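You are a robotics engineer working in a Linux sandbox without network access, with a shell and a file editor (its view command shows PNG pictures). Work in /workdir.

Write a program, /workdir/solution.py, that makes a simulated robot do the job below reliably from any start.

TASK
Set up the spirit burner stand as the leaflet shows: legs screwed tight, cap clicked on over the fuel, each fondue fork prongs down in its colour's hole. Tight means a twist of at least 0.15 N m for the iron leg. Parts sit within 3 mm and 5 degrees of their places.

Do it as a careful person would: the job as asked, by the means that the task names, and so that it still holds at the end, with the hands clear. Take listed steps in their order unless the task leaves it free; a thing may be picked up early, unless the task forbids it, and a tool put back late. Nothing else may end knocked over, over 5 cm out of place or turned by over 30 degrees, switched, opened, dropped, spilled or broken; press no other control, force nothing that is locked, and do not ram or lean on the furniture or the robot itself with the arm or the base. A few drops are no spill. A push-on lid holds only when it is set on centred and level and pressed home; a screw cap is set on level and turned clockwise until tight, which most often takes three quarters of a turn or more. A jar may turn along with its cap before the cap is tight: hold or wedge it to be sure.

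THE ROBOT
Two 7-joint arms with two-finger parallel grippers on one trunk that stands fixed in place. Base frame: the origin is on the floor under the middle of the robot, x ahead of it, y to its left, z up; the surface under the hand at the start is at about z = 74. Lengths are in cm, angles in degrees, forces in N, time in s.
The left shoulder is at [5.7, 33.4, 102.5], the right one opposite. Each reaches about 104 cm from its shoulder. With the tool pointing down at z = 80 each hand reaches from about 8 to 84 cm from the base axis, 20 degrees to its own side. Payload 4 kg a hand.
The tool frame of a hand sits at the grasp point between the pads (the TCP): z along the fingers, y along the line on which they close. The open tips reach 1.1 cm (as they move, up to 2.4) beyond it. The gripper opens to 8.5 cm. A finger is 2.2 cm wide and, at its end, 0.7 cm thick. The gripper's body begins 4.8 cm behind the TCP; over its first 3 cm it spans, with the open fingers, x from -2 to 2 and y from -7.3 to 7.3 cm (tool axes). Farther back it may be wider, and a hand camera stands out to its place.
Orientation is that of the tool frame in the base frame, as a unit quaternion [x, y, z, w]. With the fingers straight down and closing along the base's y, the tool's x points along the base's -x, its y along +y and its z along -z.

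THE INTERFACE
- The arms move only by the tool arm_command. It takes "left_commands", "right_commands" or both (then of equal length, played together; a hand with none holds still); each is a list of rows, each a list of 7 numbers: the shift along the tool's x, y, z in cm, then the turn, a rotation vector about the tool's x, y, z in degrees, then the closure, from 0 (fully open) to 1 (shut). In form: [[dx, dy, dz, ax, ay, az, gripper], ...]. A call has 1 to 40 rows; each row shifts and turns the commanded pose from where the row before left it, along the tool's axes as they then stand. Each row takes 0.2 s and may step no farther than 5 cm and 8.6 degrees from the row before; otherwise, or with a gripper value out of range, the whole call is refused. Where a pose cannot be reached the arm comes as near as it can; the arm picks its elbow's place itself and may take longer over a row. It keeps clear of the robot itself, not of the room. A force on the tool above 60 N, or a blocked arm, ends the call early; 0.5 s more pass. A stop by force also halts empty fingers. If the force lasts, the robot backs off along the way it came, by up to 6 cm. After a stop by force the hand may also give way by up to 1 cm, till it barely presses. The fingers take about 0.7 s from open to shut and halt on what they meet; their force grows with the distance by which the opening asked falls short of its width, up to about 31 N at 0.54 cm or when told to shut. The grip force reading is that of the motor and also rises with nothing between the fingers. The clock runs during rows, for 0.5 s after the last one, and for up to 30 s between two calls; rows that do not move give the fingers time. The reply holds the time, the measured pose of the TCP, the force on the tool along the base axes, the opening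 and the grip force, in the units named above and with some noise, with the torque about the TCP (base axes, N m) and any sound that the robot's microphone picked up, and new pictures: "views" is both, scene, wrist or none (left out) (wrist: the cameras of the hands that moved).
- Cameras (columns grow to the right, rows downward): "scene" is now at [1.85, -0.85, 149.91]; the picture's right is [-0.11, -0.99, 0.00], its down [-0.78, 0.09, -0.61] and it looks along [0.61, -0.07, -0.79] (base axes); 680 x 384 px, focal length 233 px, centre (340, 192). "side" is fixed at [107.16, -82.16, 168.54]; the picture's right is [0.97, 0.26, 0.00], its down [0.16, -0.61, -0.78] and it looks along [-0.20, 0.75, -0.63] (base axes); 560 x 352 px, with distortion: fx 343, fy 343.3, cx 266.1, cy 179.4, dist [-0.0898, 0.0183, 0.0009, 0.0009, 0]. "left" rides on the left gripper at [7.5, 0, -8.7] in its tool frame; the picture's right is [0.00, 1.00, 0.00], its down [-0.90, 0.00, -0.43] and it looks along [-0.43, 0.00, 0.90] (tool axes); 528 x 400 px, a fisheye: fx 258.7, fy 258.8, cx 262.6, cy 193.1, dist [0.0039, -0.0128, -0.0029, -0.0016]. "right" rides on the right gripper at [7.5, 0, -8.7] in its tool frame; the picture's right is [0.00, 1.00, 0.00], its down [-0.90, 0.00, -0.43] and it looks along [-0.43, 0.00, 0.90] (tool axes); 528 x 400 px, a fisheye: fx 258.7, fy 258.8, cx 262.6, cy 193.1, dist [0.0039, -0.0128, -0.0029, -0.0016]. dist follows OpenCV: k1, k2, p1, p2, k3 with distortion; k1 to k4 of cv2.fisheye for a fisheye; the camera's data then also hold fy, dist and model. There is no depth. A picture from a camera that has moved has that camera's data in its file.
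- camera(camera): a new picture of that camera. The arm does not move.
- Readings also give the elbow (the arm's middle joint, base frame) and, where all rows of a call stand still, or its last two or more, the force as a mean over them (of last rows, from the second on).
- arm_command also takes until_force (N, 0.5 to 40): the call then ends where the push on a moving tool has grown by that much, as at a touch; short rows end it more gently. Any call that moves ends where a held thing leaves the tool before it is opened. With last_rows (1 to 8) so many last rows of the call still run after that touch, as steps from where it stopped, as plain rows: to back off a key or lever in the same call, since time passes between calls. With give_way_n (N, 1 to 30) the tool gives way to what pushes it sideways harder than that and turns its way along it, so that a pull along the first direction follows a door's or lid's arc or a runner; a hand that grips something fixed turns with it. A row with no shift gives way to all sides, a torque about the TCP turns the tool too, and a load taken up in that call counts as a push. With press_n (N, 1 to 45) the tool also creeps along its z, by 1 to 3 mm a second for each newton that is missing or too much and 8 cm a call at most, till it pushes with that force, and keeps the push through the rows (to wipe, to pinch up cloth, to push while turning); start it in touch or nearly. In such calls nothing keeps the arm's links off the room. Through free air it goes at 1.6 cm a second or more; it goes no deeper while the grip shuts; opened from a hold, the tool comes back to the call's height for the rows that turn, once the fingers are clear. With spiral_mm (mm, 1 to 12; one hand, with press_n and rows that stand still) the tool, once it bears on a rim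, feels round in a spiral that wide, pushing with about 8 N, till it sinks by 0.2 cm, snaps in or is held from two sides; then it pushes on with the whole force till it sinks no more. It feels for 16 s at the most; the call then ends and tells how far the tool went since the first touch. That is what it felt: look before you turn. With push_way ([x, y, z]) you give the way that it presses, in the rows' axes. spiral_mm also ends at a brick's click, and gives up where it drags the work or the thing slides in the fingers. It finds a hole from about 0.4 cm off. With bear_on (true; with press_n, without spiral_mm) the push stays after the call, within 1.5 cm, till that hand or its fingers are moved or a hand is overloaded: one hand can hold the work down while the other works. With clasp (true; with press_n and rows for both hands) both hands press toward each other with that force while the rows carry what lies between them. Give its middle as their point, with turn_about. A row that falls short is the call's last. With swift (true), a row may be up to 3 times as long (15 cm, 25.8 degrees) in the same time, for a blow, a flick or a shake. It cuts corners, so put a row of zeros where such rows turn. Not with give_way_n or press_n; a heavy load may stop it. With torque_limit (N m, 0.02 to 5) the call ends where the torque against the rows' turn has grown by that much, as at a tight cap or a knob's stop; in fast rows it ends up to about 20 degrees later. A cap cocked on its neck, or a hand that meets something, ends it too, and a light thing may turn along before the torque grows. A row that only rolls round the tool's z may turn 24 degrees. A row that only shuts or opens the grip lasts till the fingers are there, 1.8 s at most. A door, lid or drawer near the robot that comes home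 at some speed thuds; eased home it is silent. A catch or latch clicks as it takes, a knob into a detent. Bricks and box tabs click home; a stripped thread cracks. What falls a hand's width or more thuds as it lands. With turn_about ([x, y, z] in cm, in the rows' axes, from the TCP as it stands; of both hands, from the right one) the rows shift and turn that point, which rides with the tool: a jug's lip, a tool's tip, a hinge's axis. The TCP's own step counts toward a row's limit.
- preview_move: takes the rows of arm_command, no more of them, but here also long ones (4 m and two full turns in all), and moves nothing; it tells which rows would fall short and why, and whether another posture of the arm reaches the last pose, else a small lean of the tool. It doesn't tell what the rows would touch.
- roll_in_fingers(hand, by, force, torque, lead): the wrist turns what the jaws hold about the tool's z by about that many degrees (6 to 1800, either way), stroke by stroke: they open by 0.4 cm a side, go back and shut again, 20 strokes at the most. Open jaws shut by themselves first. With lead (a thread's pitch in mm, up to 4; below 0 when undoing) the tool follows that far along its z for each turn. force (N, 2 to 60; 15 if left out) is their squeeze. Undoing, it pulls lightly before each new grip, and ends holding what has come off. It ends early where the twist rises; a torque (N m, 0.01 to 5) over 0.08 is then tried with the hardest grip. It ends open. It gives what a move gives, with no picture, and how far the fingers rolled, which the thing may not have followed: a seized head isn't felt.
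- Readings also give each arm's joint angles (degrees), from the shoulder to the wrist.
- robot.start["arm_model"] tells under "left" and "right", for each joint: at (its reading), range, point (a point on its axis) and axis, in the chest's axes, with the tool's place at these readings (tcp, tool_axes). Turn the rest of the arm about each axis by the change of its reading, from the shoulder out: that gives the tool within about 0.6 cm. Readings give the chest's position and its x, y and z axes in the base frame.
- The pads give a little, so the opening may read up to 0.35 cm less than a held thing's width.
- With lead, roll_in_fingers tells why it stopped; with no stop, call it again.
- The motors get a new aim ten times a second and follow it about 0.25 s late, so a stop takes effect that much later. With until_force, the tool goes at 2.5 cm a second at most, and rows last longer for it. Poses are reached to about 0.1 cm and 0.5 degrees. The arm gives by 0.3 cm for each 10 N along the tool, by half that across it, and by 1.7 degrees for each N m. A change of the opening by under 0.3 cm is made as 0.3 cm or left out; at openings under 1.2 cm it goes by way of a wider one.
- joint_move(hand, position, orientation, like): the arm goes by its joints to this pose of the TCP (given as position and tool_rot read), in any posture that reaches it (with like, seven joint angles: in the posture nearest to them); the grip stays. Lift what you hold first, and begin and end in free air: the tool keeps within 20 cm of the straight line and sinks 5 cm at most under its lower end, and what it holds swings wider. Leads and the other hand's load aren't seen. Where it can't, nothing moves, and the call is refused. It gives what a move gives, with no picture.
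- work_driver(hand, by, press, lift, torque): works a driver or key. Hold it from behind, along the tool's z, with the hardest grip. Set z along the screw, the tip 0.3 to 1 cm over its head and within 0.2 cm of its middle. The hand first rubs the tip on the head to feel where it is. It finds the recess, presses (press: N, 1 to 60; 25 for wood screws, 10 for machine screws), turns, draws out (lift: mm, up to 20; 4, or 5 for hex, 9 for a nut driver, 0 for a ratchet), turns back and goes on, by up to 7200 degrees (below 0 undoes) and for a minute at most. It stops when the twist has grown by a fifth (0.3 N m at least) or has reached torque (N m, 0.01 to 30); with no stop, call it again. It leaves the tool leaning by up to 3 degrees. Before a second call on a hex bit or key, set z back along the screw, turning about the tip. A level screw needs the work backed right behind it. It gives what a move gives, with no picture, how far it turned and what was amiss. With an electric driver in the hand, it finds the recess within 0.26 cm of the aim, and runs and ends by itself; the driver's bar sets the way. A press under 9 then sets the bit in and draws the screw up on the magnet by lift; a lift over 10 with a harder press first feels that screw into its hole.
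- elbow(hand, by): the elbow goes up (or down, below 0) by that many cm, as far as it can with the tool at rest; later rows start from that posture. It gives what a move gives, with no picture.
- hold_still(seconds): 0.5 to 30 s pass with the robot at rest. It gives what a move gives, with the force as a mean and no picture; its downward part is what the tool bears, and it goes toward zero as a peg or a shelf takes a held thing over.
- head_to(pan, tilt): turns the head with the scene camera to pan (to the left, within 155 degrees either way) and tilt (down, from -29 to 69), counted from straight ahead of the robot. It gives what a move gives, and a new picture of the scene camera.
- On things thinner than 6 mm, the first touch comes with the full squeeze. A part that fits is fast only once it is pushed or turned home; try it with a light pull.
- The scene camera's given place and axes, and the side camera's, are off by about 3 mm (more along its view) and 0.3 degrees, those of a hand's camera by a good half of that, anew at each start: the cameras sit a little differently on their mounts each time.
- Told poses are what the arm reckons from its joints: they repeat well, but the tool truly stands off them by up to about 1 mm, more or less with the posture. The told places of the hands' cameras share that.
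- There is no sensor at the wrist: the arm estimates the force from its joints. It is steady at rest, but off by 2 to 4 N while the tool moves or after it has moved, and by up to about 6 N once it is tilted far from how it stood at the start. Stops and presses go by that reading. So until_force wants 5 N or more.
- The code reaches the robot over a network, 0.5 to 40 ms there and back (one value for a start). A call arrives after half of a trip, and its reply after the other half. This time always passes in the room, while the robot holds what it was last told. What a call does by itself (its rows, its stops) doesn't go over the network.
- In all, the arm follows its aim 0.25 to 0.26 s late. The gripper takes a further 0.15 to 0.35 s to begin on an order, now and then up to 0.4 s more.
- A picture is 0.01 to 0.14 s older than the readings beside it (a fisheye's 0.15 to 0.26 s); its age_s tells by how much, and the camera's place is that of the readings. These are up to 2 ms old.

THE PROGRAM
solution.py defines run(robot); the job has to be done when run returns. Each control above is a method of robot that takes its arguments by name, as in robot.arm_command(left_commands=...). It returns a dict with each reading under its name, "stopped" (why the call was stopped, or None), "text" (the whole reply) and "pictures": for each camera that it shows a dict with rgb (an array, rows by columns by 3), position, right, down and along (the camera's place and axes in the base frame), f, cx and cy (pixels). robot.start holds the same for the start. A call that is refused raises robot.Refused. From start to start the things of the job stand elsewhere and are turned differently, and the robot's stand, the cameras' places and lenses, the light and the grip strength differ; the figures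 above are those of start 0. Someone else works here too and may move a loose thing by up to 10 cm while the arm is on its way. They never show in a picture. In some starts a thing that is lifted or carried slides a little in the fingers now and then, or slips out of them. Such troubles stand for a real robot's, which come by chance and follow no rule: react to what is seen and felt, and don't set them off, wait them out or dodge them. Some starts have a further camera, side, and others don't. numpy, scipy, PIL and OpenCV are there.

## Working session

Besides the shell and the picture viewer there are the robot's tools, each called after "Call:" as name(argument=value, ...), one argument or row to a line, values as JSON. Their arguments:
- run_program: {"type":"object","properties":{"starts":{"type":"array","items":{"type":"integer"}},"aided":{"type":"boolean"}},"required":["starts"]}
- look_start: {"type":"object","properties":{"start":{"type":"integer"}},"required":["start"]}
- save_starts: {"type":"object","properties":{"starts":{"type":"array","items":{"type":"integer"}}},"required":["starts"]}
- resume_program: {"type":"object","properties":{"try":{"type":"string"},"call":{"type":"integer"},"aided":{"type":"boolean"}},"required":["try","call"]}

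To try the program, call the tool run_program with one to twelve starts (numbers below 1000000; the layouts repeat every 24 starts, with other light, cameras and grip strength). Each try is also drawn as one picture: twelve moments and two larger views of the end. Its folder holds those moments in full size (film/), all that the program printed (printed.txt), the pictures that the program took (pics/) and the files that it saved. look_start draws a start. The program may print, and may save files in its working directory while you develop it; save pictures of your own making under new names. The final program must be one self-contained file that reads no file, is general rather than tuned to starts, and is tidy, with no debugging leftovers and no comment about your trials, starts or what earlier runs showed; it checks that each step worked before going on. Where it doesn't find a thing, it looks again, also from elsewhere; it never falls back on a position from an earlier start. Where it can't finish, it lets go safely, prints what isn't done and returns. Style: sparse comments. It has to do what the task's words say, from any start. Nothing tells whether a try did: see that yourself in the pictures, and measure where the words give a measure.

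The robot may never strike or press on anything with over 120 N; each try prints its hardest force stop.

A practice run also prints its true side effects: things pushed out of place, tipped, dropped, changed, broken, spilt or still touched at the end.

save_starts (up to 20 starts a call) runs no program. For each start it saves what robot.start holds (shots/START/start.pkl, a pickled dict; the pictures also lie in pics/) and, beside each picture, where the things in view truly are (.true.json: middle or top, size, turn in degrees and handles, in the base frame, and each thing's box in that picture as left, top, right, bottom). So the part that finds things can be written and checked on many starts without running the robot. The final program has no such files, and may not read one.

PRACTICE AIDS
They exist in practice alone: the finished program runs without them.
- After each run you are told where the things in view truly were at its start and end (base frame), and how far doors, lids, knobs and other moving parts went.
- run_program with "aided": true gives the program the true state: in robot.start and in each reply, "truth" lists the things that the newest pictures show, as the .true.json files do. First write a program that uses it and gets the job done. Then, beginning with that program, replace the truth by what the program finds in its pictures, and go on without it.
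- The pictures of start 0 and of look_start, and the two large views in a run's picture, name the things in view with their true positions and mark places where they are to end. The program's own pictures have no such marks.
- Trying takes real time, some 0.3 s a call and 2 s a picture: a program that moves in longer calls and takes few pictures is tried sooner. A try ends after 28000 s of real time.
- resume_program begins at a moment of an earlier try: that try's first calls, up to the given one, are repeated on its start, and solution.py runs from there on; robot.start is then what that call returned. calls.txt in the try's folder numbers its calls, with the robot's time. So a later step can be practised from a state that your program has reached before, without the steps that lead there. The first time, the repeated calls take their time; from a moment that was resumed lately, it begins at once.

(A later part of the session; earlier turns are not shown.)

Call:
run_program(
  starts=[3,35,13,16],
  aided=true,
)

```text
start 3: the program ran to its end; ended at 575 s after 382 calls; force stops 0; side effects: none; picture: runs/039_start3/film.png
truly, at the start (base frame, cm): fondue board middle [56.3, 2.9, 77.5], turned 8.0 degrees; burner cup middle [78.4, -37.2, 75.2], turned 92.0 degrees; fuel tin middle [79.6, -16.5, 75.4], turned 102.0 degrees; pot ring middle [58.3, 41.0, 74.7], turned -94.0 degrees; small caquelon middle [81.6, 40.7, 77.4], turned -45.0 degrees; red dipping fork middle [53.4, -14.6, 76.1], turned -81.0 degrees; yellow dipping fork middle [54.0, -18.8, 76.1], turned -81.0 degrees; green dipping fork middle [54.7, -22.9, 76.1], turned -81.0 degrees; blue dipping fork middle [55.4, -27.1, 76.1], turned -81.0 degrees; iron leg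 middle [45.1, 19.1, 75.3], turned 104.0 degrees; iron leg middle [38.7, 22.7, 75.3], turned -70.0 degrees; iron leg middle [57.3, 21.3, 75.3], turned 48.0 degrees; burner cap middle [58.7, -43.9, 75.1], turned -179.0 degrees; fork rest middle [52.4, -21.2, 75.0], turned -81.0 degrees
truly, at the end (base frame, cm): 
side 253 [('burner cup', [66.8, -31.5, 76.5], 90), ('fuel tin', [74.7, -13.0, 76.0], 90), ('burner cap', [57.8, -40.1, 76.9], 90)]
 run
    job.handler.move(part, plan)
    ~~~~~~~~~~~~~~~~^^^^^^^^^^^^
  File "solution.py", line 2097, in move
    self.pick(part, plan)
    ~~~~~~~~~^^^^^^^^^^^^
  File "solution.py", line 2032, in pick
    arm = plan.arm
          ^^^^^^^^
AttributeError: 'NoneType' object has no attribute 'arm'

down 381 []

start 35: the program ran to its end; ended at 525 s after 353 calls; force stops 0; side effects: fs tin on the floor; picture: runs/039_start35/film.png
truly, at the start (base frame, cm): fondue board middle [52.0, 9.5, 77.5], turned 162.0 degrees; burner cup middle [84.1, -13.0, 75.2], turned -133.0 degrees; fuel tin middle [49.1, -28.7, 75.4], turned -110.0 degrees; pot ring middle [47.5, 41.4, 74.7], turned -53.0 degrees; small caquelon middle [80.3, 59.3, 77.4], turned 114.0 degrees; red dipping fork middle [66.2, -7.6, 76.1], turned -90.0 degrees; yellow dipping fork middle [66.1, -11.8, 76.1], turned -90.0 degrees; green dipping fork middle [66.1, -16.0, 76.1], turned -90.0 degrees; blue dipping fork middle [66.1, -20.2, 76.1], turned -90.0 degrees; iron leg middle [66.3, 40.7, 75.3], turned 81.0 degrees; iron leg middle [76.4, 24.2, 75.3], turned -157.0 degrees; iron leg middle [82.8, 40.9, 75.3], turned 155.0 degrees; burner cap middle [68.0, -33.1, 75.1], turned -137.0 degrees; fork rest middle [64.1, -13.8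, 75.0], turned -90.0 degrees
truly, at the end (base frame, cm): 
f.hand, position=pose.p.tolist(), like=q.tolist(),
                      orientation=Rotation.from_matrix(pose.R).as_quat().tolist())
  File "solution.py", line 1395, in call
    raise Slipped(f"the {part.name} slipped out of the fingers")
<run_path>.Slipped: the fuel tin slipped out of the fingers

side 214 [('burner cup', [48.2, -6.9, 76.5], 90), ('fuel tin', [25.5, -15.4, 1.4], 180), ('burner cap', [48.0, -15.1, 76.9], 90)]
 run
    job.handler.move(part, plan)
    ~~~~~~~~~~~~~~~~^^^^^^^^^^^^
  File "solution.py", line 2097, in move
    self.pick(part, plan)
    ~~~~~~~~~^^^^^^^^^^^^
  File "solution.py", line 2032, in pick
    arm = plan.arm
          ^^^^^^^^
AttributeError: 'NoneType' object has no attribute 'arm'

down 352 []

start 13: the program ran to its end; ended at 588 s after 388 calls; force stops 0; side effects: none; picture: runs/039_start13/film.png
truly, at the start (base frame, cm): fondue board middle [62.5, -0.9, 77.5], turned 87.0 degrees; burner cup middle [41.2, 29.8, 75.2], turned 167.0 degrees; fuel tin middle [75.5, 40.8, 75.4], turned -117.0 degrees; pot ring middle [79.4, -40.6, 74.7], turned -67.0 degrees; small caquelon middle [41.5, -39.5, 77.4], turned 84.0 degrees; red dipping fork middle [68.3, 17.7, 76.1], turned 89.0 degrees; yellow dipping fork middle [68.4, 21.9, 76.1], turned 89.0 degrees; green dipping fork middle [68.4, 26.1, 76.1], turned 89.0 degrees; blue dipping fork middle [68.5, 30.3, 76.1], turned 89.0 degrees; iron leg middle [85.6, -4.9, 75.3], turned -52.0 degrees; iron leg middle [75.1, -24.1, 75.3], turned -135.0 degrees; iron leg middle [56.9, -24.0, 75.3], turned -12.0 degrees; burner cap middle [46.2, -2.2, 75.1], turned -125.0 degrees; leaflet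 middle [31.1, -4.5, 87.3], turned 90.0 degrees
truly, at the end (base frame, cm): fondue board middle [62.5, -0.9, 77.5], turned 87.0 degrees; burner cup middle [45.0, 3.0, 76.5], turned 90.0 degrees; fuel tin middle [54.2, 19.9, 76.1], turned 3.0 degrees; pot ring middle [79.4, -40.6, 74.7], turned -67.0 degrees; small caquelon middle [41.5, -39.5, 77.4], turned 84.0 degrees; red dipping fork middle [68.3, 17.7, 76.1], turned 89.0 degrees; yellow dipping fork middle [68.4, 21.9, 76.1], turned 89.0 degrees; green dipping fork middle [68.4, 26.1, 76.1], turned 89.0 degrees; blue dipping fork middle [68.5, 30.3, 76.1], turned 89.0 degrees; iron leg middle [85.6, -4.9, 75.3], turned -52.0 degrees; iron leg middle [75.1, -24.1, 75.3], turned -135.0 degrees; iron leg middle [56.9, -24.0, 75.3], turned -12.0 degrees; burner cap middle [52.0, -30.0, 75.1], turned 2.0 degrees
side 245 [('burner cup', [46.3, 25.3, 76.5], 90), ('fuel tin', [55.1, 19.6, 76.1], 90), ('burner cap', [46.5, -6.9, 76.9], 90)]
r = old(self, *a, **k)
  File "solution.py", line 2020, in grasp
    self.reach_for(part, plan)
    ~~~~~~~~~~~~~~^^^^^^^^^^^^
  File "solution.py", line 2014, in reach_for
    raise Failed(f"the fingers met something at the {part.name}")
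<run_path>.Failed: the fingers met something at the fuel tin

)
    ~~~~~~~~~~~~~~~~^^^^^^^^^^^^
  File "solution.py", line 2098, in move
    self.set_down(plan)
    ~~~~~~~~~~~~~^^^^^^
  File "solution.py", line 2090, in set_down
    raise Failed(f"the {part.name} met something on the way down")
<run_path>.Failed: the burner cup met something on the way down

down 387 [('burner cup', [45.0, 3.0, 76.5], 90), ('fuel tin', [54.2, 19.9, 76.1], 90), ('burner cap', [52.0, -30.0, 75.1], 180)]

start 16: the program ran to its end; ended at 416 s after 275 calls; force stops 0; side effects: none; picture: runs/039_start16/film.png
truly, at the start (base frame, cm): fondue board middle [53.1, 0.7, 77.5], turned 97.0 degrees; burner cup middle [70.5, -10.2, 75.2], turned -39.0 degrees; fuel tin middle [83.6, -29.1, 75.4], turned -75.0 degrees; pot ring middle [45.7, 43.9, 74.7], turned 41.0 degrees; small caquelon middle [80.5, 40.0, 77.4], turned 173.0 degrees; red dipping fork middle [58.8, -19.0, 76.1], turned -86.0 degrees; yellow dipping fork middle [59.1, -23.2, 76.1], turned -86.0 degrees; green dipping fork middle [59.4, -27.4, 76.1], turned -86.0 degrees; blue dipping fork middle [59.6, -31.5, 76.1], turned -86.0 degrees; iron leg middle [57.0, 21.2, 75.3], turned 59.0 degrees; iron leg middle [71.3, 5.6, 75.3], turned 168.0 degrees; iron leg middle [39.0, 22.0, 75.3], turned 129.0 degrees; burner cap middle [77.9, -42.5, 75.1], turned 26.0 degrees; fork rest middle [57.2, -25.4, 75.0], turned -86.0 degrees
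truly, at the end (base frame, cm): fondue board middle [53.1, 0.7, 77.5], turned 97.0 degrees; burner cup middle [67.0, 13.1, 76.5], turned -180.0 degrees; fuel tin middle [75.8, -16.4, 76.1], turned -180.0 degrees; pot ring middle [45.7, 43.9, 74.7], turned 41.0 degrees; small caquelon middle [80.5, 40.0, 77.4], turned 173.0 degrees; red dipping fork middle [58.8, -19.0, 76.1], turned -86.0 degrees; yellow dipping fork middle [59.1, -23.2, 76.1], turned -86.0 degrees; green dipping fork middle [59.4, -27.4, 76.1], turned -86.0 degrees; blue dipping fork middle [59.6, -31.5, 76.1], turned -86.0 degrees; iron leg middle [57.0, 21.2, 75.3], turned 59.0 degrees; iron leg middle [71.3, 5.6, 75.3], turned 168.0 degrees; iron leg middle [39.0, 22.0, 75.3], turned 129.0 degrees; burner cap middle [70.1, -37.3, 76.9], turned 149.0 degrees
side 245 [('burner cup', [67.0, 13.1, 76.5], 90), ('fuel tin', [75.8, -16.4, 76.1], 90), ('burner cap', [70.1, -37.3, 76.9], 90)]
 run
    job.handler.move(part, plan)
    ~~~~~~~~~~~~~~~~^^^^^^^^^^^^
  File "solution.py", line 2097, in move
    self.pick(part, plan)
    ~~~~~~~~~^^^^^^^^^^^^
  File "solution.py", line 2032, in pick
    arm = plan.arm
          ^^^^^^^^
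AttributeError: 'NoneType' object has no attribute 'arm'

 run
    job.handler.move(part, plan)
    ~~~~~~~~~~~~~~~~^^^^^^^^^^^^
  File "solution.py", line 2097, in move
    self.pick(part, plan)
    ~~~~~~~~~^^^^^^^^^^^^
  File "solution.py", line 2032, in pick
    arm = plan.arm
          ^^^^^^^^
AttributeError: 'NoneType' object has no attribute 'arm'

 run
    job.handler.move(part, plan)
    ~~~~~~~~~~~~~~~~^^^^^^^^^^^^
  File "solution.py", line 2097, in move
    self.pick(part, plan)
    ~~~~~~~~~^^^^^^^^^^^^
  File "solution.py", line 2032, in pick
    arm = plan.arm
          ^^^^^^^^
AttributeError: 'NoneType' object has no attribute 'arm'

down 274 [('burner cup', [67.0, 13.1, 76.5], 90), ('fuel tin', [75.8, -16.4, 76.1], 90), ('burner cap', [70.1, -37.3, 76.9], 90)]
```

```bash
cd /workdir && wc -l src/*.py && cat mk.sh && cat src/a_base.py src/c_view.py
```

```text
   111 src/a_base.py
    65 src/b_arm.py
   211 src/c_view.py
   126 src/c_wpaint.py
   108 src/d_solid.py
   475 src/e_parts.py
   225 src/f_plan.py
   157 src/g_arm.py
   204 src/h_sight.py
   217 src/i_choice.py
    88 src/j_finder.py
   137 src/k_handler.py
   278 src/l_job.py
     4 src/z_run.py
  2406 total
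#!/bin/bash
# mk.sh [steps] [run call done]: with run, the world is rebuilt as logged before that call
cd /workdir; cat src/[a-y]_*.py > solution.py; echo -e "\n\nSTEPS = ${1:-12}" >> solution.py
if [ -n "$2" ]; then python - $2 $3 $4 >> solution.py <<'PY'
from vw import *
r=[r for r in records(sys.argv[1]) if r['n']<=int(sys.argv[2])][-1]
m=json.loads(json.dumps(start(0)['arm_model'],default=lambda a:np.asarray(a).tolist()))
print('RESUME =',dict(world={k:(v[0].tolist(),v[1].tolist()) for k,v in r['world'].items()},done=int(sys.argv[3]),model=m))
PY
else echo "RESUME = None" >> solution.py; fi
cat dev_log.py >> solution.py; python -c "import ast;ast.parse(open('solution.py').read())"
"""Sets up the spirit burner stand: cup, fuel, cap, legs, pot ring, caquelon, forks."""
import copy
import itertools
import re

import cv2
import numpy as np
from scipy import ndimage
from scipy.sparse.csgraph import dijkstra
from scipy.spatial.transform import Rotation

X, Y, UP = np.eye(3)
DOWN = np.diag([-1.0, 1.0, -1.0])
HANDS = ("left", "right")
TABLE = 74.0


def vec(*values):
    return np.array(values, float)


def norm(v):
    return np.linalg.norm(v, axis=-1)


def unit(v):
    v = np.asarray(v, float)
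    return v / np.maximum(norm(v), 1e-9)[..., None]


def turn(axis, degrees):
    return Rotation.from_rotvec(unit(axis) * np.radians(degrees)).as_matrix()


def heading(degrees):
    a = np.radians(degrees)
    return np.stack([np.cos(a), np.sin(a), 0 * a], -1)


def bearing(v):
    return np.degrees(np.arctan2(v[1], v[0]))


def wrap(degrees, period=360.0):
    return (degrees + period / 2) % period - period / 2


def between(a, b):
    return np.degrees(np.arccos(np.clip(unit(a) @ unit(b), -1, 1)))


def at_height(p, z):
    return vec(p[0], p[1], z)


def align(a, b):
    """The shortest turn that takes direction a to direction b."""
    axis = np.cross(a, b)
    return turn(axis if norm(axis) > 1e-9 else np.cross(a, [0.6, 0.8, 0.01]), between(a, b))


class Pose:
    def __init__(self, p, R=np.eye(3)):
        self.p, self.R = np.array(p, float), np.array(R, float)

    def __matmul__(self, other):
        if isinstance(other, Pose):
            return Pose(self.p + self.R @ other.p, self.R @ other.R)
        return self.p + np.asarray(other, float) @ self.R.T

    def __add__(self, shift):
        return Pose(self.p + shift, self.R)

    def inverse(self):
        return Pose(-self.R.T @ self.p, self.R.T)

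    def back(self, distance):
        return self + -distance * self.z

    def about(self, point, R):
        return Pose(point + R @ (self.p - point), R @ self.R)

    def twist_to(self, other):
        return Rotation.from_matrix(self.R.T @ other.R).as_rotvec(degrees=True)

    def toward(self, other, part):
        R = Rotation.from_rotvec(self.twist_to(other) * part, degrees=True).as_matrix()
        return Pose(self.p + (other.p - self.p) * part, self.R @ R)

    @property
    def z(self):
        return self.R[:, 2]

    @property
    def yaw(self):
        return bearing(self.R[:, 0])


def flat(p, yaw=0.0):
    return Pose(p, turn(UP, yaw))


def tool_axes(yaw, tilt=0.0):
    """Fingers down, the camera looking toward yaw; tilt swings the fingers that way too."""
    return turn(UP, yaw) @ turn(Y, -tilt) @ DOWN


class Failed(Exception):
    pass


MOUNT = Pose([7.505, 0, -8.74], np.array([[0, 1, 0], [-0.9028, 0, -0.43], [-0.43, 0, 0.9028]]).T)
MOUNT.R = Rotation.from_matrix(MOUNT.R).as_matrix()


def finger_tip(opening):
    """How far the finger tips reach beyond the TCP."""
    return np.interp(opening, [0, 1.7, 3.4, 5.1, 6.8, 8.5], [2.42, 2.42, 2.3, 2.06, 1.67, 1.1])


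def box_edges(low, high, count=7):
    grid = np.array(list(itertools.product(np.linspace(0, 1, count), repeat=3)))
    grid = grid[((grid == 0) | (grid == 1)).sum(1) >= 2]
    return np.array(low) + grid * (np.array(high) - np.array(low))


class View:
    """One picture with its camera's geometry; a hand's view knows the tool's pose too."""

    def __init__(self, picture, mount=MOUNT, opening=None):
        self.rgb = np.asarray(picture["rgb"], np.float32)[..., :3]
        axes = np.array([picture["right"], picture["down"], picture["along"]], float).T
        self.pose = Pose(picture["position"], Rotation.from_matrix(axes).as_matrix())
        self.focal = vec(picture["f"], picture.get("fy", picture["f"]))
        self.centre = vec(picture["cx"], picture["cy"])
        self.lens = picture["dist"] if picture.get("model") == "fisheye" else None
        self.free = np.zeros(self.rgb.shape[:2], np.uint8)
        self.free[2:-2, 2:-2] = 1
        self.tool = None
        if self.lens is not None:
            rows, columns = np.indices(self.free.shape)
            self.free[np.hypot(columns - self.centre[0], rows - self.centre[1]) > 262] = 0
            self.tool = self.pose @ MOUNT.inverse()
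            self.pose = self.tool @ mount
            if opening is not None:
                self.hide_gripper(opening)

    def bent(self, angle):
        return angle * np.polyval([*self.lens[::-1], 1], angle * angle)

    def project(self, points):
        local = (np.asarray(points, float) - self.pose.p) @ self.pose.R
        if self.lens is None:
            return self.centre + self.focal * local[..., :2] / np.maximum(local[..., 2:], 1e-3)
        off = norm(local[..., :2]) + 1e-12
        angle = np.minimum(np.arctan2(off, local[..., 2]), 1.6)
        return self.centre + self.focal * local[..., :2] * (self.bent(angle) / off)[..., None]

    def rays(self, pixels):
        off = (np.asarray(pixels, float) - self.centre) / self.focal
        if self.lens is None:
            return unit(np.concatenate([off, np.ones_like(off[..., :1])], -1)) @ self.pose.R.T
        angle = radius = norm(off)[..., None] + 1e-9
        for _ in range(8):
            angle = angle * radius / self.bent(angle)
        return np.concatenate([off / radius * np.sin(angle), np.cos(angle)], -1) @ self.pose.R.T

    def on_level(self, pixels, z):
        rays = self.rays(pixels)
        return self.pose.p + rays * (z - self.pose.p[2]) / np.minimum(rays[..., 2:], -1e-3)

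    def sample(self, image, pixels):
        grid = np.clip(pixels, -9, 9999).astype(np.float32)
        shape, count = grid.shape[:-1], grid.size // 2
        grid = np.resize(grid, (count // 256 + 1, 256, 2))
        values = cv2.remap(image, grid, None, cv2.INTER_LINEAR).reshape(-1, *image.shape[2:])
        return values[:count].reshape(shape + image.shape[2:])

    def sees(self, pixels):
        return self.sample(self.free, pixels) > 0

    def hide(self, points, border=3):
        hull = cv2.convexHull(np.round(self.project(points)).astype(np.int32).clip(-3000, 3000))
        cv2.fillConvexPoly(self.free, hull, 0)
        cv2.polylines(self.free, [hull], True, 0, 2 * border + 1)

    def hide_gripper(self, opening):
        half, tip = opening / 2, finger_tip(opening)
        root = box_edges([-1.95, 0.6, -8], [1.95, 2.0, -7.5])
        knuckle = box_edges([-1.95, half + 0.3, tip - 5.2], [1.95, half + 1.4, tip - 4.1])
        link = box_edges([-1.4, half + 1, tip - 5.6], [1.4, half + 3.2, tip - 4.2])
        parts = (box_edges([-1.1, half, tip - 3.8], [1.1, half + 0.8, tip]),
                 box_edges([-0.7, half + 0.5, tip - 4.5], [0.8, half + 1.5, tip - 0.9]),
                 np.r_[root, knuckle], np.r_[root + [0, 4.5, 0], link], np.r_[root, link],
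                 box_edges([-1.7, 0, -8], [1.7, 2.6, -4.8]))
        for part, side in itertools.product(parts, (1, -1)):
            self.hide(self.tool @ (part * [1, side, 1]))


BRIGHT = vec(1, 1, 1) / 3
DARK = -BRIGHT


def edge(points, tangent, outward, tone):
    """Edge samples, one row each; a tone, or any of up to three, weighs the colours so that the inside is higher."""
    return np.hstack(np.broadcast_arrays(np.asarray(points, float), tangent, outward, *np.resize(tone, (3, 3))))


def moved(edges, pose):
    return np.c_[pose @ edges[:, :3], edges[:, 3:6] @ pose.R.T, edges[:, 6:9] @ pose.R.T, edges[:, 9:]]


def segment(a, b, outward, tone, spacing=0.4):
    a, b = np.array(a, float), np.array(b, float)
    parts = np.linspace(0, 1, max(2, int(norm(b - a) / spacing) + 1))[:, None]
    return edge(a + parts * (b - a), unit(b - a), outward, tone)


def circle(radius, z, tone, centre=(0, 0), count=72, inward=False):
    out = heading(np.arange(count) * 360 / count)
    return edge(vec(*centre, z) + radius * out, np.cross(UP, out), -out if inward else out, tone)


def facing(edges, eye):
    """The cosine between each edge's outward way and the way to the eye."""
    return (unit(eye - edges[:, :3]) * edges[:, 6:9]).sum(1)


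def wall(top, depth, eye):
    """The outline of a wall below its top edge: its foot where it faces the eye."""
    edges = top.copy()
    edges[facing(top, eye) > 0, 2] -= depth
    return edges


def wire(a, b, width, eye, spacing=0.3):
    """A thin shiny line, lighter or darker than what is behind it; it has no tone."""
    return segment(a, b, width * unit(np.cross(np.subtract(b, a), eye - np.array(a))), (0, 0, 0), spacing)


def edge_profiles(view, edges, pose, reach):
    """How sharply the tone falls outward across each edge, within reach pixels of it."""
    points = pose @ edges[:, :3]
    pixels = view.project(points)
    along = unit(view.project(points + 0.01 * edges[:, 3:6] @ pose.R.T) - pixels)
    normal = along[:, ::-1] * [1, -1]
    out = 100 * (normal * (view.project(points + 0.01 * edges[:, 6:9] @ pose.R.T) - pixels)).sum(1)
    normal *= np.where(out < 0, -1, 1)[:, None]
    steps = np.arange(-reach - 3, reach + 3.1, 0.5)
    track = pixels[:, None] + steps[:, None] * normal[:, None]

    def across(track, along):
        return sum(view.sample(view.rgb, track + k * along[:, None]) for k in (-1, 0, 1)) / 3

    colours = across(track, along)
    tones = colours @ edges[:, 9:18].reshape(-1, 3, 3).transpose(0, 2, 1)
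    fall = -5 * ndimage.gaussian_filter1d(tones, 1.6, axis=1, order=1, mode="nearest").min(2)
    thin = np.flatnonzero(~edges[:, 9:12].any(1))
    if len(thin):
        aside = (np.maximum(np.abs(out[thin]), 1.6)[:, None] * normal[thin])[:, None]
        left, right = (across(track[thin] + k * aside, along[thin]) for k in (1, -1))
        odd = np.minimum(norm(colours[thin] - left), norm(colours[thin] - right)) - norm(left - right) / 2
        width = np.clip(np.median(np.abs(out[thin])) * 0.6, 1, 5)
        fall[thin] = ndimage.gaussian_filter1d(np.maximum(odd, 0), width, axis=1, mode="nearest")
    level = ndimage.uniform_filter1d(colours.mean(2), 11, axis=1)
    fall = fall / (level + 25) * view.sees(track)
    return pixels, normal, steps[6:-6], fall[:, 6:-6], view.sees(pixels)


def nudged(pose, x, frame):
    """The pose shifted (cm) and turned (degrees) along the axes of a frame and about its origin."""
    return pose.about(frame.p, Rotation.from_rotvec(frame.R @ x[3:6], degrees=True).as_matrix()) + frame.R @ x[:3]


class Fit:
    """Moves a model until its edges lie on those in the views.

    Slack is the spread allowed in the frame, fringe that of the pixels by which all edges show too far out.
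    """

    def __init__(self, views, outline, pose, slack, reaches, frame, in_sight=None, fringe=0.2):
        spread = np.maximum(np.r_[slack, fringe], 1e-5)
        x = np.zeros(7)
        self.pose, self.shift, self.spread = pose, x[:6], spread[:6]
        for reach in reaches:
            rows = [self.measure(view, outline, pose, x, frame, reach, in_sight) for view in views]
            J, miss, weight, self.edges = (np.concatenate(part) for part in zip(*rows))
            self.count = len(miss)
            if self.count < 12:
                self.score = 0.0
                return
            step = np.zeros(7)
            for scale in np.geomspace(max(reach / 2, 0.6), max(reach / 6, 0.45), 7):
                w = weight / (1 + ((miss - J @ step) / scale) ** 2) ** 2
                H = J.T @ (J * w[:, None]) + np.diag(spread ** -2.0)
                step = np.linalg.solve(H, J.T @ (w * miss) - x / spread ** 2)
            x = x + step
            self.found = (np.abs(miss - J @ step) < 1.0) & (weight > 0.15)
            self.pose, self.score = nudged(pose, x, frame), self.found.mean()
            self.shift, self.spread = x[:6], np.sqrt(np.diag(np.linalg.inv(H)))[:6]

    @property
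    def matched(self):
        return self.score * self.count

    @staticmethod
    def measure(view, outline, start, x, frame, reach, in_sight):
        pose = nudged(start, x, frame)
        edges = outline(pose.inverse() @ view.pose.p)
        pixels, normal, steps, fall, seen = edge_profiles(view, edges, pose, reach)
        if in_sight is not None:
            seen &= in_sight(pose @ edges[:, :3], view.pose.p)
        peaks = np.where((fall[:, 1:-1] >= fall[:, :-2]) & (fall[:, 1:-1] > fall[:, 2:]), fall[:, 1:-1], 0)
        best = 1 + np.argmax(peaks / (1 + (steps[1:-1] / reach) ** 2), 1)
        row = np.arange(len(edges))
        a, b, c = fall[row, best - 1], fall[row, best], fall[row, best + 1]
        miss = steps[best] + np.clip(0.25 * (a - c) / np.minimum(a - 2 * b + c, -1e-9), -0.3, 0.3) - x[6]
        strength = np.maximum(peaks[row, best - 1], 0)
        J = [((view.project(nudged(start, x + 0.01 * d, frame) @ edges[:, :3]) - pixels) * normal).sum(1) * 100
             for d in np.eye(7)[:6]]
        weight = strength ** 2 / (strength ** 2 + 0.1 ** 2)
        return np.c_[np.array(J).T, np.ones(len(edges))][seen], miss[seen], weight[seen], edges[seen]
```

```bash
cd /workdir && cat src/c_wpaint.py src/d_solid.py
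```

```text
# Ranges of log(red / green), log(blue / green) and log brightness, all relative to the table top.
PAINTS = {
    "wood": ((-0.07, 0.07), (-0.07, 0.05), (-0.5, 0.3)),
    "ground": ((-0.08, 0.2), (-0.2, 0.06), (-0.65, 0.3)),
    "cork": ((0.07, 0.22), (-0.11, 0.05), (-0.9, -0.28)),
    "pine": ((-0.03, 0.09), (-0.24, -0.12), (-0.5, 0.15)),
    "copper": ((0.28, 1.3), (-0.9, -0.08), (-2.4, -0.2)),
    "gel": ((-1.2, -0.35), (0.18, 0.48), (-0.7, 0.3)),
    "grey": ((-0.22, -0.04), (0.1, 0.3), (-0.75, 0.4)),
    "card": ((-0.2, 0.1), (-0.06, 0.22), (-1.2, 0.5)),
    "iron": ((-0.25, 0.2), (-0.3, 0.35), (-3.5, -0.85)),
    "hole": ((-0.3, 0.3), (-0.3, 0.35), (-3.5, -0.6)),
    "brass": ((-0.06, 0.3), (-1.3, -0.27), (-1.4, 0.15)),
    "orange": ((0.2, 0.6), (-0.8, -0.18), (-0.9, 0.15)),
    "cream": ((-0.14, -0.03), (-0.03, 0.1), (-0.5, 0.35)),
    "red": ((0.38, 1.2), (-0.12, 0.2), (-1.3, 0.0)),
    "yellow": ((-0.15, 0.15), (-1.4, -0.35), (-0.8, 0.25)),
    "green": ((-0.9, -0.28), (-0.6, -0.12), (-1.3, 0.05)),
    "blue": ((-0.55, -0.15), (0.4, 0.85), (-1.2, 0.05)),
}


def patch(paint, points, normals=(0, 0, 0)):
    """Points of one paint; with normals they count only where they face the eye."""
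    points = np.array(points, float).reshape(-1, 3)
    return paint, points, np.broadcast_to(np.array(normals, float), points.shape)


def rim(points, inward, depth=2):
    """Pairs of points astride the edge of some card, which differs from what lies beside it."""
    return patch("rim", np.r_[points + depth * inward, points - 2 * inward])


def around(radius, z, count=12, centre=(0, 0)):
    return vec(*centre, z) + radius * heading(np.arange(count) * 360 / count)


def lattice(xs, ys, zs):
    return np.stack(np.meshgrid(xs, ys, zs), -1).reshape(-1, 3).astype(float)


class Painted:
    """A view as maps of how well each pixel matches each paint."""

    def __init__(self, view, table_colour):
        self.view, self.maps = view, {}
        logs = np.log((view.rgb + 10) / (table_colour + 10)).astype(np.float32)
        self.shades = (logs[..., 0] - logs[..., 1], logs[..., 2] - logs[..., 1], logs.mean(2))

    def map(self, paint):
        if paint not in self.maps:
            off = sum((np.maximum(np.maximum(low - shade, shade - high), 0) / soft) ** 2
                      for shade, (low, high), soft in zip(self.shades, PAINTS[paint], (0.06, 0.06, 0.2)))
            self.maps[paint] = np.exp(-off).astype(np.float32)
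        return self.maps[paint]

    def shown(self, paint, pixels):
        if paint != "rim":
            return self.view.sample(self.map(paint), pixels)
        if paint not in self.maps:
            red, blue, light = self.shades
            unprinted = cv2.morphologyEx(np.dstack([light, self.map("card")]), cv2.MORPH_CLOSE, np.ones((5, 5)))
            self.maps[paint] = cv2.blur(np.dstack([cv2.medianBlur(blue - red, 5), unprinted]), (2, 2))
        inside, outside = np.split(self.view.sample(self.maps[paint], pixels), 2, 1)
        step = (inside - outside)[..., 0] / 0.14 + np.abs(inside - outside)[..., 1] / 0.4
        return np.tile(np.clip(step, 0, 1) * inside[..., 2], 2)

    def match(self, patches, stance, spots):
        """How well the patches agree with the picture at each spot: rows of x, y and yaw."""
        R = Rotation.from_rotvec(spots[:, 2:] * UP, degrees=True).as_matrix() @ stance.R
        p = np.c_[spots[:, :2], 0 * spots[:, 0]] + stance.p[2] * UP
        p += Rotation.from_rotvec(spots[:, 2:] * UP, degrees=True).apply(stance.p * [1, 1, 0])
        return self.agreement(patches, p, R)

    def agreement(self, patches, p, R):
        doubt = np.zeros(len(p))
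        for paint, points, normals in patches:
            points = p[:, None] + points @ R.transpose(0, 2, 1)
            faces = ((self.view.pose.p - points) * (normals @ R.transpose(0, 2, 1))).sum(-1) >= 0
            pixels = self.view.project(points)
            seen = faces & self.view.sees(pixels)
            hits = (self.shown(paint, pixels) * seen).sum(1)
            doubt += (faces.sum(1) + 0.1) / (hits + 0.35 * (faces & ~seen).sum(1) + 0.01)
        return len(patches) / doubt

    def near(self, look, pose):
        """The best match within 2 cm of a pose."""
        point = (pose @ look.stance.inverse() @ look.pivot) * [1, 1, 0]
        steps = np.linspace(-2, 2, 11)
        return self.match(look.keys + look.patches, pose + -point, point + lattice(steps, steps, [-8, -4, 0, 4, 8])).max()

    def search(self, look, low, high, count=1):
        """The best matches within the corners low and high, as pairs of a score and a pose."""
        stance = Pose(-look.pivot * [1, 1, 0]) @ look.stance
        step = max(look.step, np.sqrt(np.prod(high - low) / 30000))
        spots = lattice(np.arange(low[0], high[0], step), np.arange(low[1], high[1], step), [0])
        if look.keys:
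            score = self.match(look.keys, stance, spots)
            spots = spots[[i for i in np.argsort(-score)[:500] if score[i] > 0.35]]
        if not len(spots):
            return []
        yaws = np.arange(0, look.period, look.turn)
        spots = (spots[:, None] + yaws[:, None] * UP).reshape(-1, 3)
        patches, found = look.keys + look.patches, []
        score = self.match(patches, stance, spots)
        for _ in range(count + 2):
            best = spots[np.argmax(score)]
            score[norm(spots[:, :2] - best[:2]) < 2.5 * max(1, look.step)] = 0
            for scale in (0.4, 0.2):
                near = np.arange(-3, 4) * scale
                trials = best + lattice(near * step, near * step, near * look.turn * (len(yaws) > 1))
                fine = self.match(patches, stance, trials)
                best = np.average(trials, 0, np.exp((fine - fine.max()) * 80))
            found.append((fine.max(), flat([*best[:2], 0], best[2]) @ stance))
        return sorted(found, key=lambda pair: -pair[0])


class Look:
    """How a thing is painted in one stance; the keys look the same at any yaw about the pivot."""

    def __init__(self, keys, patches=(), stance=flat([0, 0, TABLE]), pivot=(0, 0, 0), period=360, turn=10, step=0.6):
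        self.keys, self.patches, self.stance = list(keys), list(patches), stance
        self.pivot = stance @ pivot
        self.period, self.turn, self.step = period if patches else turn, turn, step


class Solid:
    """A box, or an upright drum, in the frame of its thing."""

    def __init__(self, low, high, drum=False, bevel=0.0, R=np.eye(3)):
        low, high = np.array(low, float), np.array(high, float)
        self.frame = Pose(R @ (low + high) / 2, R)
        self.half, self.drum, self.bevel = (high - low) / 2, drum, bevel

    def distance(self, pose, points):
        q = np.abs((pose @ self.frame).inverse() @ points)
        if self.drum:
            q = np.stack([np.hypot(q[..., 0], q[..., 1]), q[..., 2]], -1) - self.half[1:]
        else:
            q = q - self.half
        return norm(np.maximum(q, 0)) + np.minimum(q.max(-1), 0)

    def crossing(self, pose, points, eye):
        """Whether the line from the eye meets it before, and behind, each point."""
        local = (pose @ self.frame).inverse()
        a = local @ points
        d = unit(local @ eye - a) + 1e-9
        ends = np.sort([(-self.half - a) / d, (self.half - a) / d], 0)
        if self.drum:
            A, B = (d[:, :2] ** 2).sum(1), (a * d)[:, :2].sum(1)
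            root = np.sqrt(np.maximum(B * B - A * ((a[:, :2] ** 2).sum(1) - self.half[0] ** 2), 0))
            ends[:, :, :2] = np.array([(-B - root) / A, (-B + root) / A])[..., None]
        enter, leave = ends[0].max(1), ends[1].min(1)
        met = leave > enter + 0.02
        return met & (leave > 0.15), met & (enter < -0.15)

    def skin(self):
        """Points on its edges, 2 cm apart at the most."""
        steps = [np.linspace(-h, h, int(h) + 2) for h in self.half]
        if self.drum:
            ring = self.half[0] * heading(np.linspace(0, 360, int(3 * self.half[0]) + 4, endpoint=False))
            return self.frame @ np.concatenate([ring + z * UP for z in steps[2]])
        grid = np.array(list(itertools.product(*steps)))
        return self.frame @ grid[np.isclose(np.abs(grid), self.half).sum(1) >= 2]

    def outline(self, eye, tone, spacing=0.3):
        eye, core = self.frame.inverse() @ eye, self.half - self.bevel
        corners, lines = [], []
        if self.drum:
            out = heading(np.linspace(0, 360, int(2 * np.pi * core[0] / spacing) + 8, endpoint=False))
            corners = [(out * core[0] + end * core[2], np.cross(UP, out), out, end) for end in (UP, -UP)]
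            if norm(eye[:2]) > self.half[0]:
                spread = np.degrees(np.arccos(self.half[0] / norm(eye[:2])))
                for side in heading(bearing(eye) + vec(spread, -spread)):
                    middle, rise = side * self.half[0], UP * max(core[2] - 0.15, 0)
                    lines.append(segment(middle - rise, middle + rise + 1e-3 * UP, side, tone, spacing))
        else:
            for axis, s, t in itertools.product(range(3), (1, -1), (1, -1)):
                along, a, b = np.roll(np.eye(3), -axis, 0) * [[1], [s], [t]]
                steps = np.linspace(-1, 1, int(2 * core[axis] / spacing) + 3)[1:-1, None]
                corners.append(((a + b + steps * along) * core, along, a, b))
        for points, along, a, b in corners:
            to_a, to_b = (((eye - points) * n).sum(1, keepdims=True) for n in (a, b))
            out = unit(np.abs(to_b) * a + np.abs(to_a) * b)
            lines.append(edge(points + self.bevel * out, along, out, tone)[(to_a * to_b < 0)[:, 0]])
        return moved(np.concatenate(lines), self.frame)


def drum(radius, bottom, top, centre=(0, 0), bevel=0.0):
    x, y = centre
    return Solid([x - radius, y - radius, bottom], [x + radius, y + radius, top], True, bevel)


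HERE = Pose([0, 0, 0])


def unhidden(edges, eye, solids):
    for solid in solids:
        edges = edges[~solid.crossing(HERE, edges[:, :3], eye)[0]]
    return edges


class Lathe:
    """A turned shape: rows of radius and height from the foot upward."""

    def __init__(self, *profile):
        self.profile = np.array([(0, profile[0][1]), *profile, (0, profile[-1][1])], float)

    def first_met(self, points, ways):
        """The height at which each ray first runs into the shape, or -1."""
        track = points[:, None] + np.linspace(0.12, 10, 100)[:, None] * ways[:, None]
        radii = np.interp(track[..., 2], self.profile[:, 1], self.profile[:, 0], 0, 0)
        inside = norm(track[..., :2]) < radii - 0.02
        return np.where(inside.any(1), track[np.arange(len(track)), inside.argmax(1), 2], -1)

    def outline(self, eye, tone, spacing=0.2):
        """Its visible outline, and the height of what lies behind each edge."""
        lines, slopes = [], unit(np.diff(self.profile, axis=0))
        for (r, z), (next_r, next_z), (dr, dz) in zip(self.profile, self.profile[1:], slopes):
            cosine = (r + dr / dz * (eye[2] - z)) / norm(eye[:2]) if dz > 0 else 1
            for side in heading(bearing(eye) + np.degrees(np.arccos(cosine)) * vec(1, -1)) if abs(cosine) < 1 else ():
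                lines.append(segment(side * r + z * UP, side * next_r + next_z * UP, side * dz - dr * UP, tone, spacing)[1:-1])
        for (r, z), below, above in zip(self.profile[1:], slopes, slopes[1:]):
            rim = circle(r, z, tone, count=int(2 * np.pi * r / spacing) + 8)
            a, b = (rim[:, 6:9] * dz - dr * UP for dr, dz in (below, above))
            to_a, to_b = (((eye - rim[:, :3]) * n).sum(1, keepdims=True) for n in (a, b))
            rim[:, 6:9] = unit(np.abs(to_b) * a + np.abs(to_a) * b)
            lines.append(rim[(to_a * to_b < 0)[:, 0] & (below[0] * above[1] > below[1] * above[0])])
        edges = np.concatenate(lines)
        ways = unit(eye - edges[:, :3])
        seen = self.first_met(edges[:, :3], ways) < 0
        return edges[seen], self.first_met(edges[seen, :3], -ways[seen])
```

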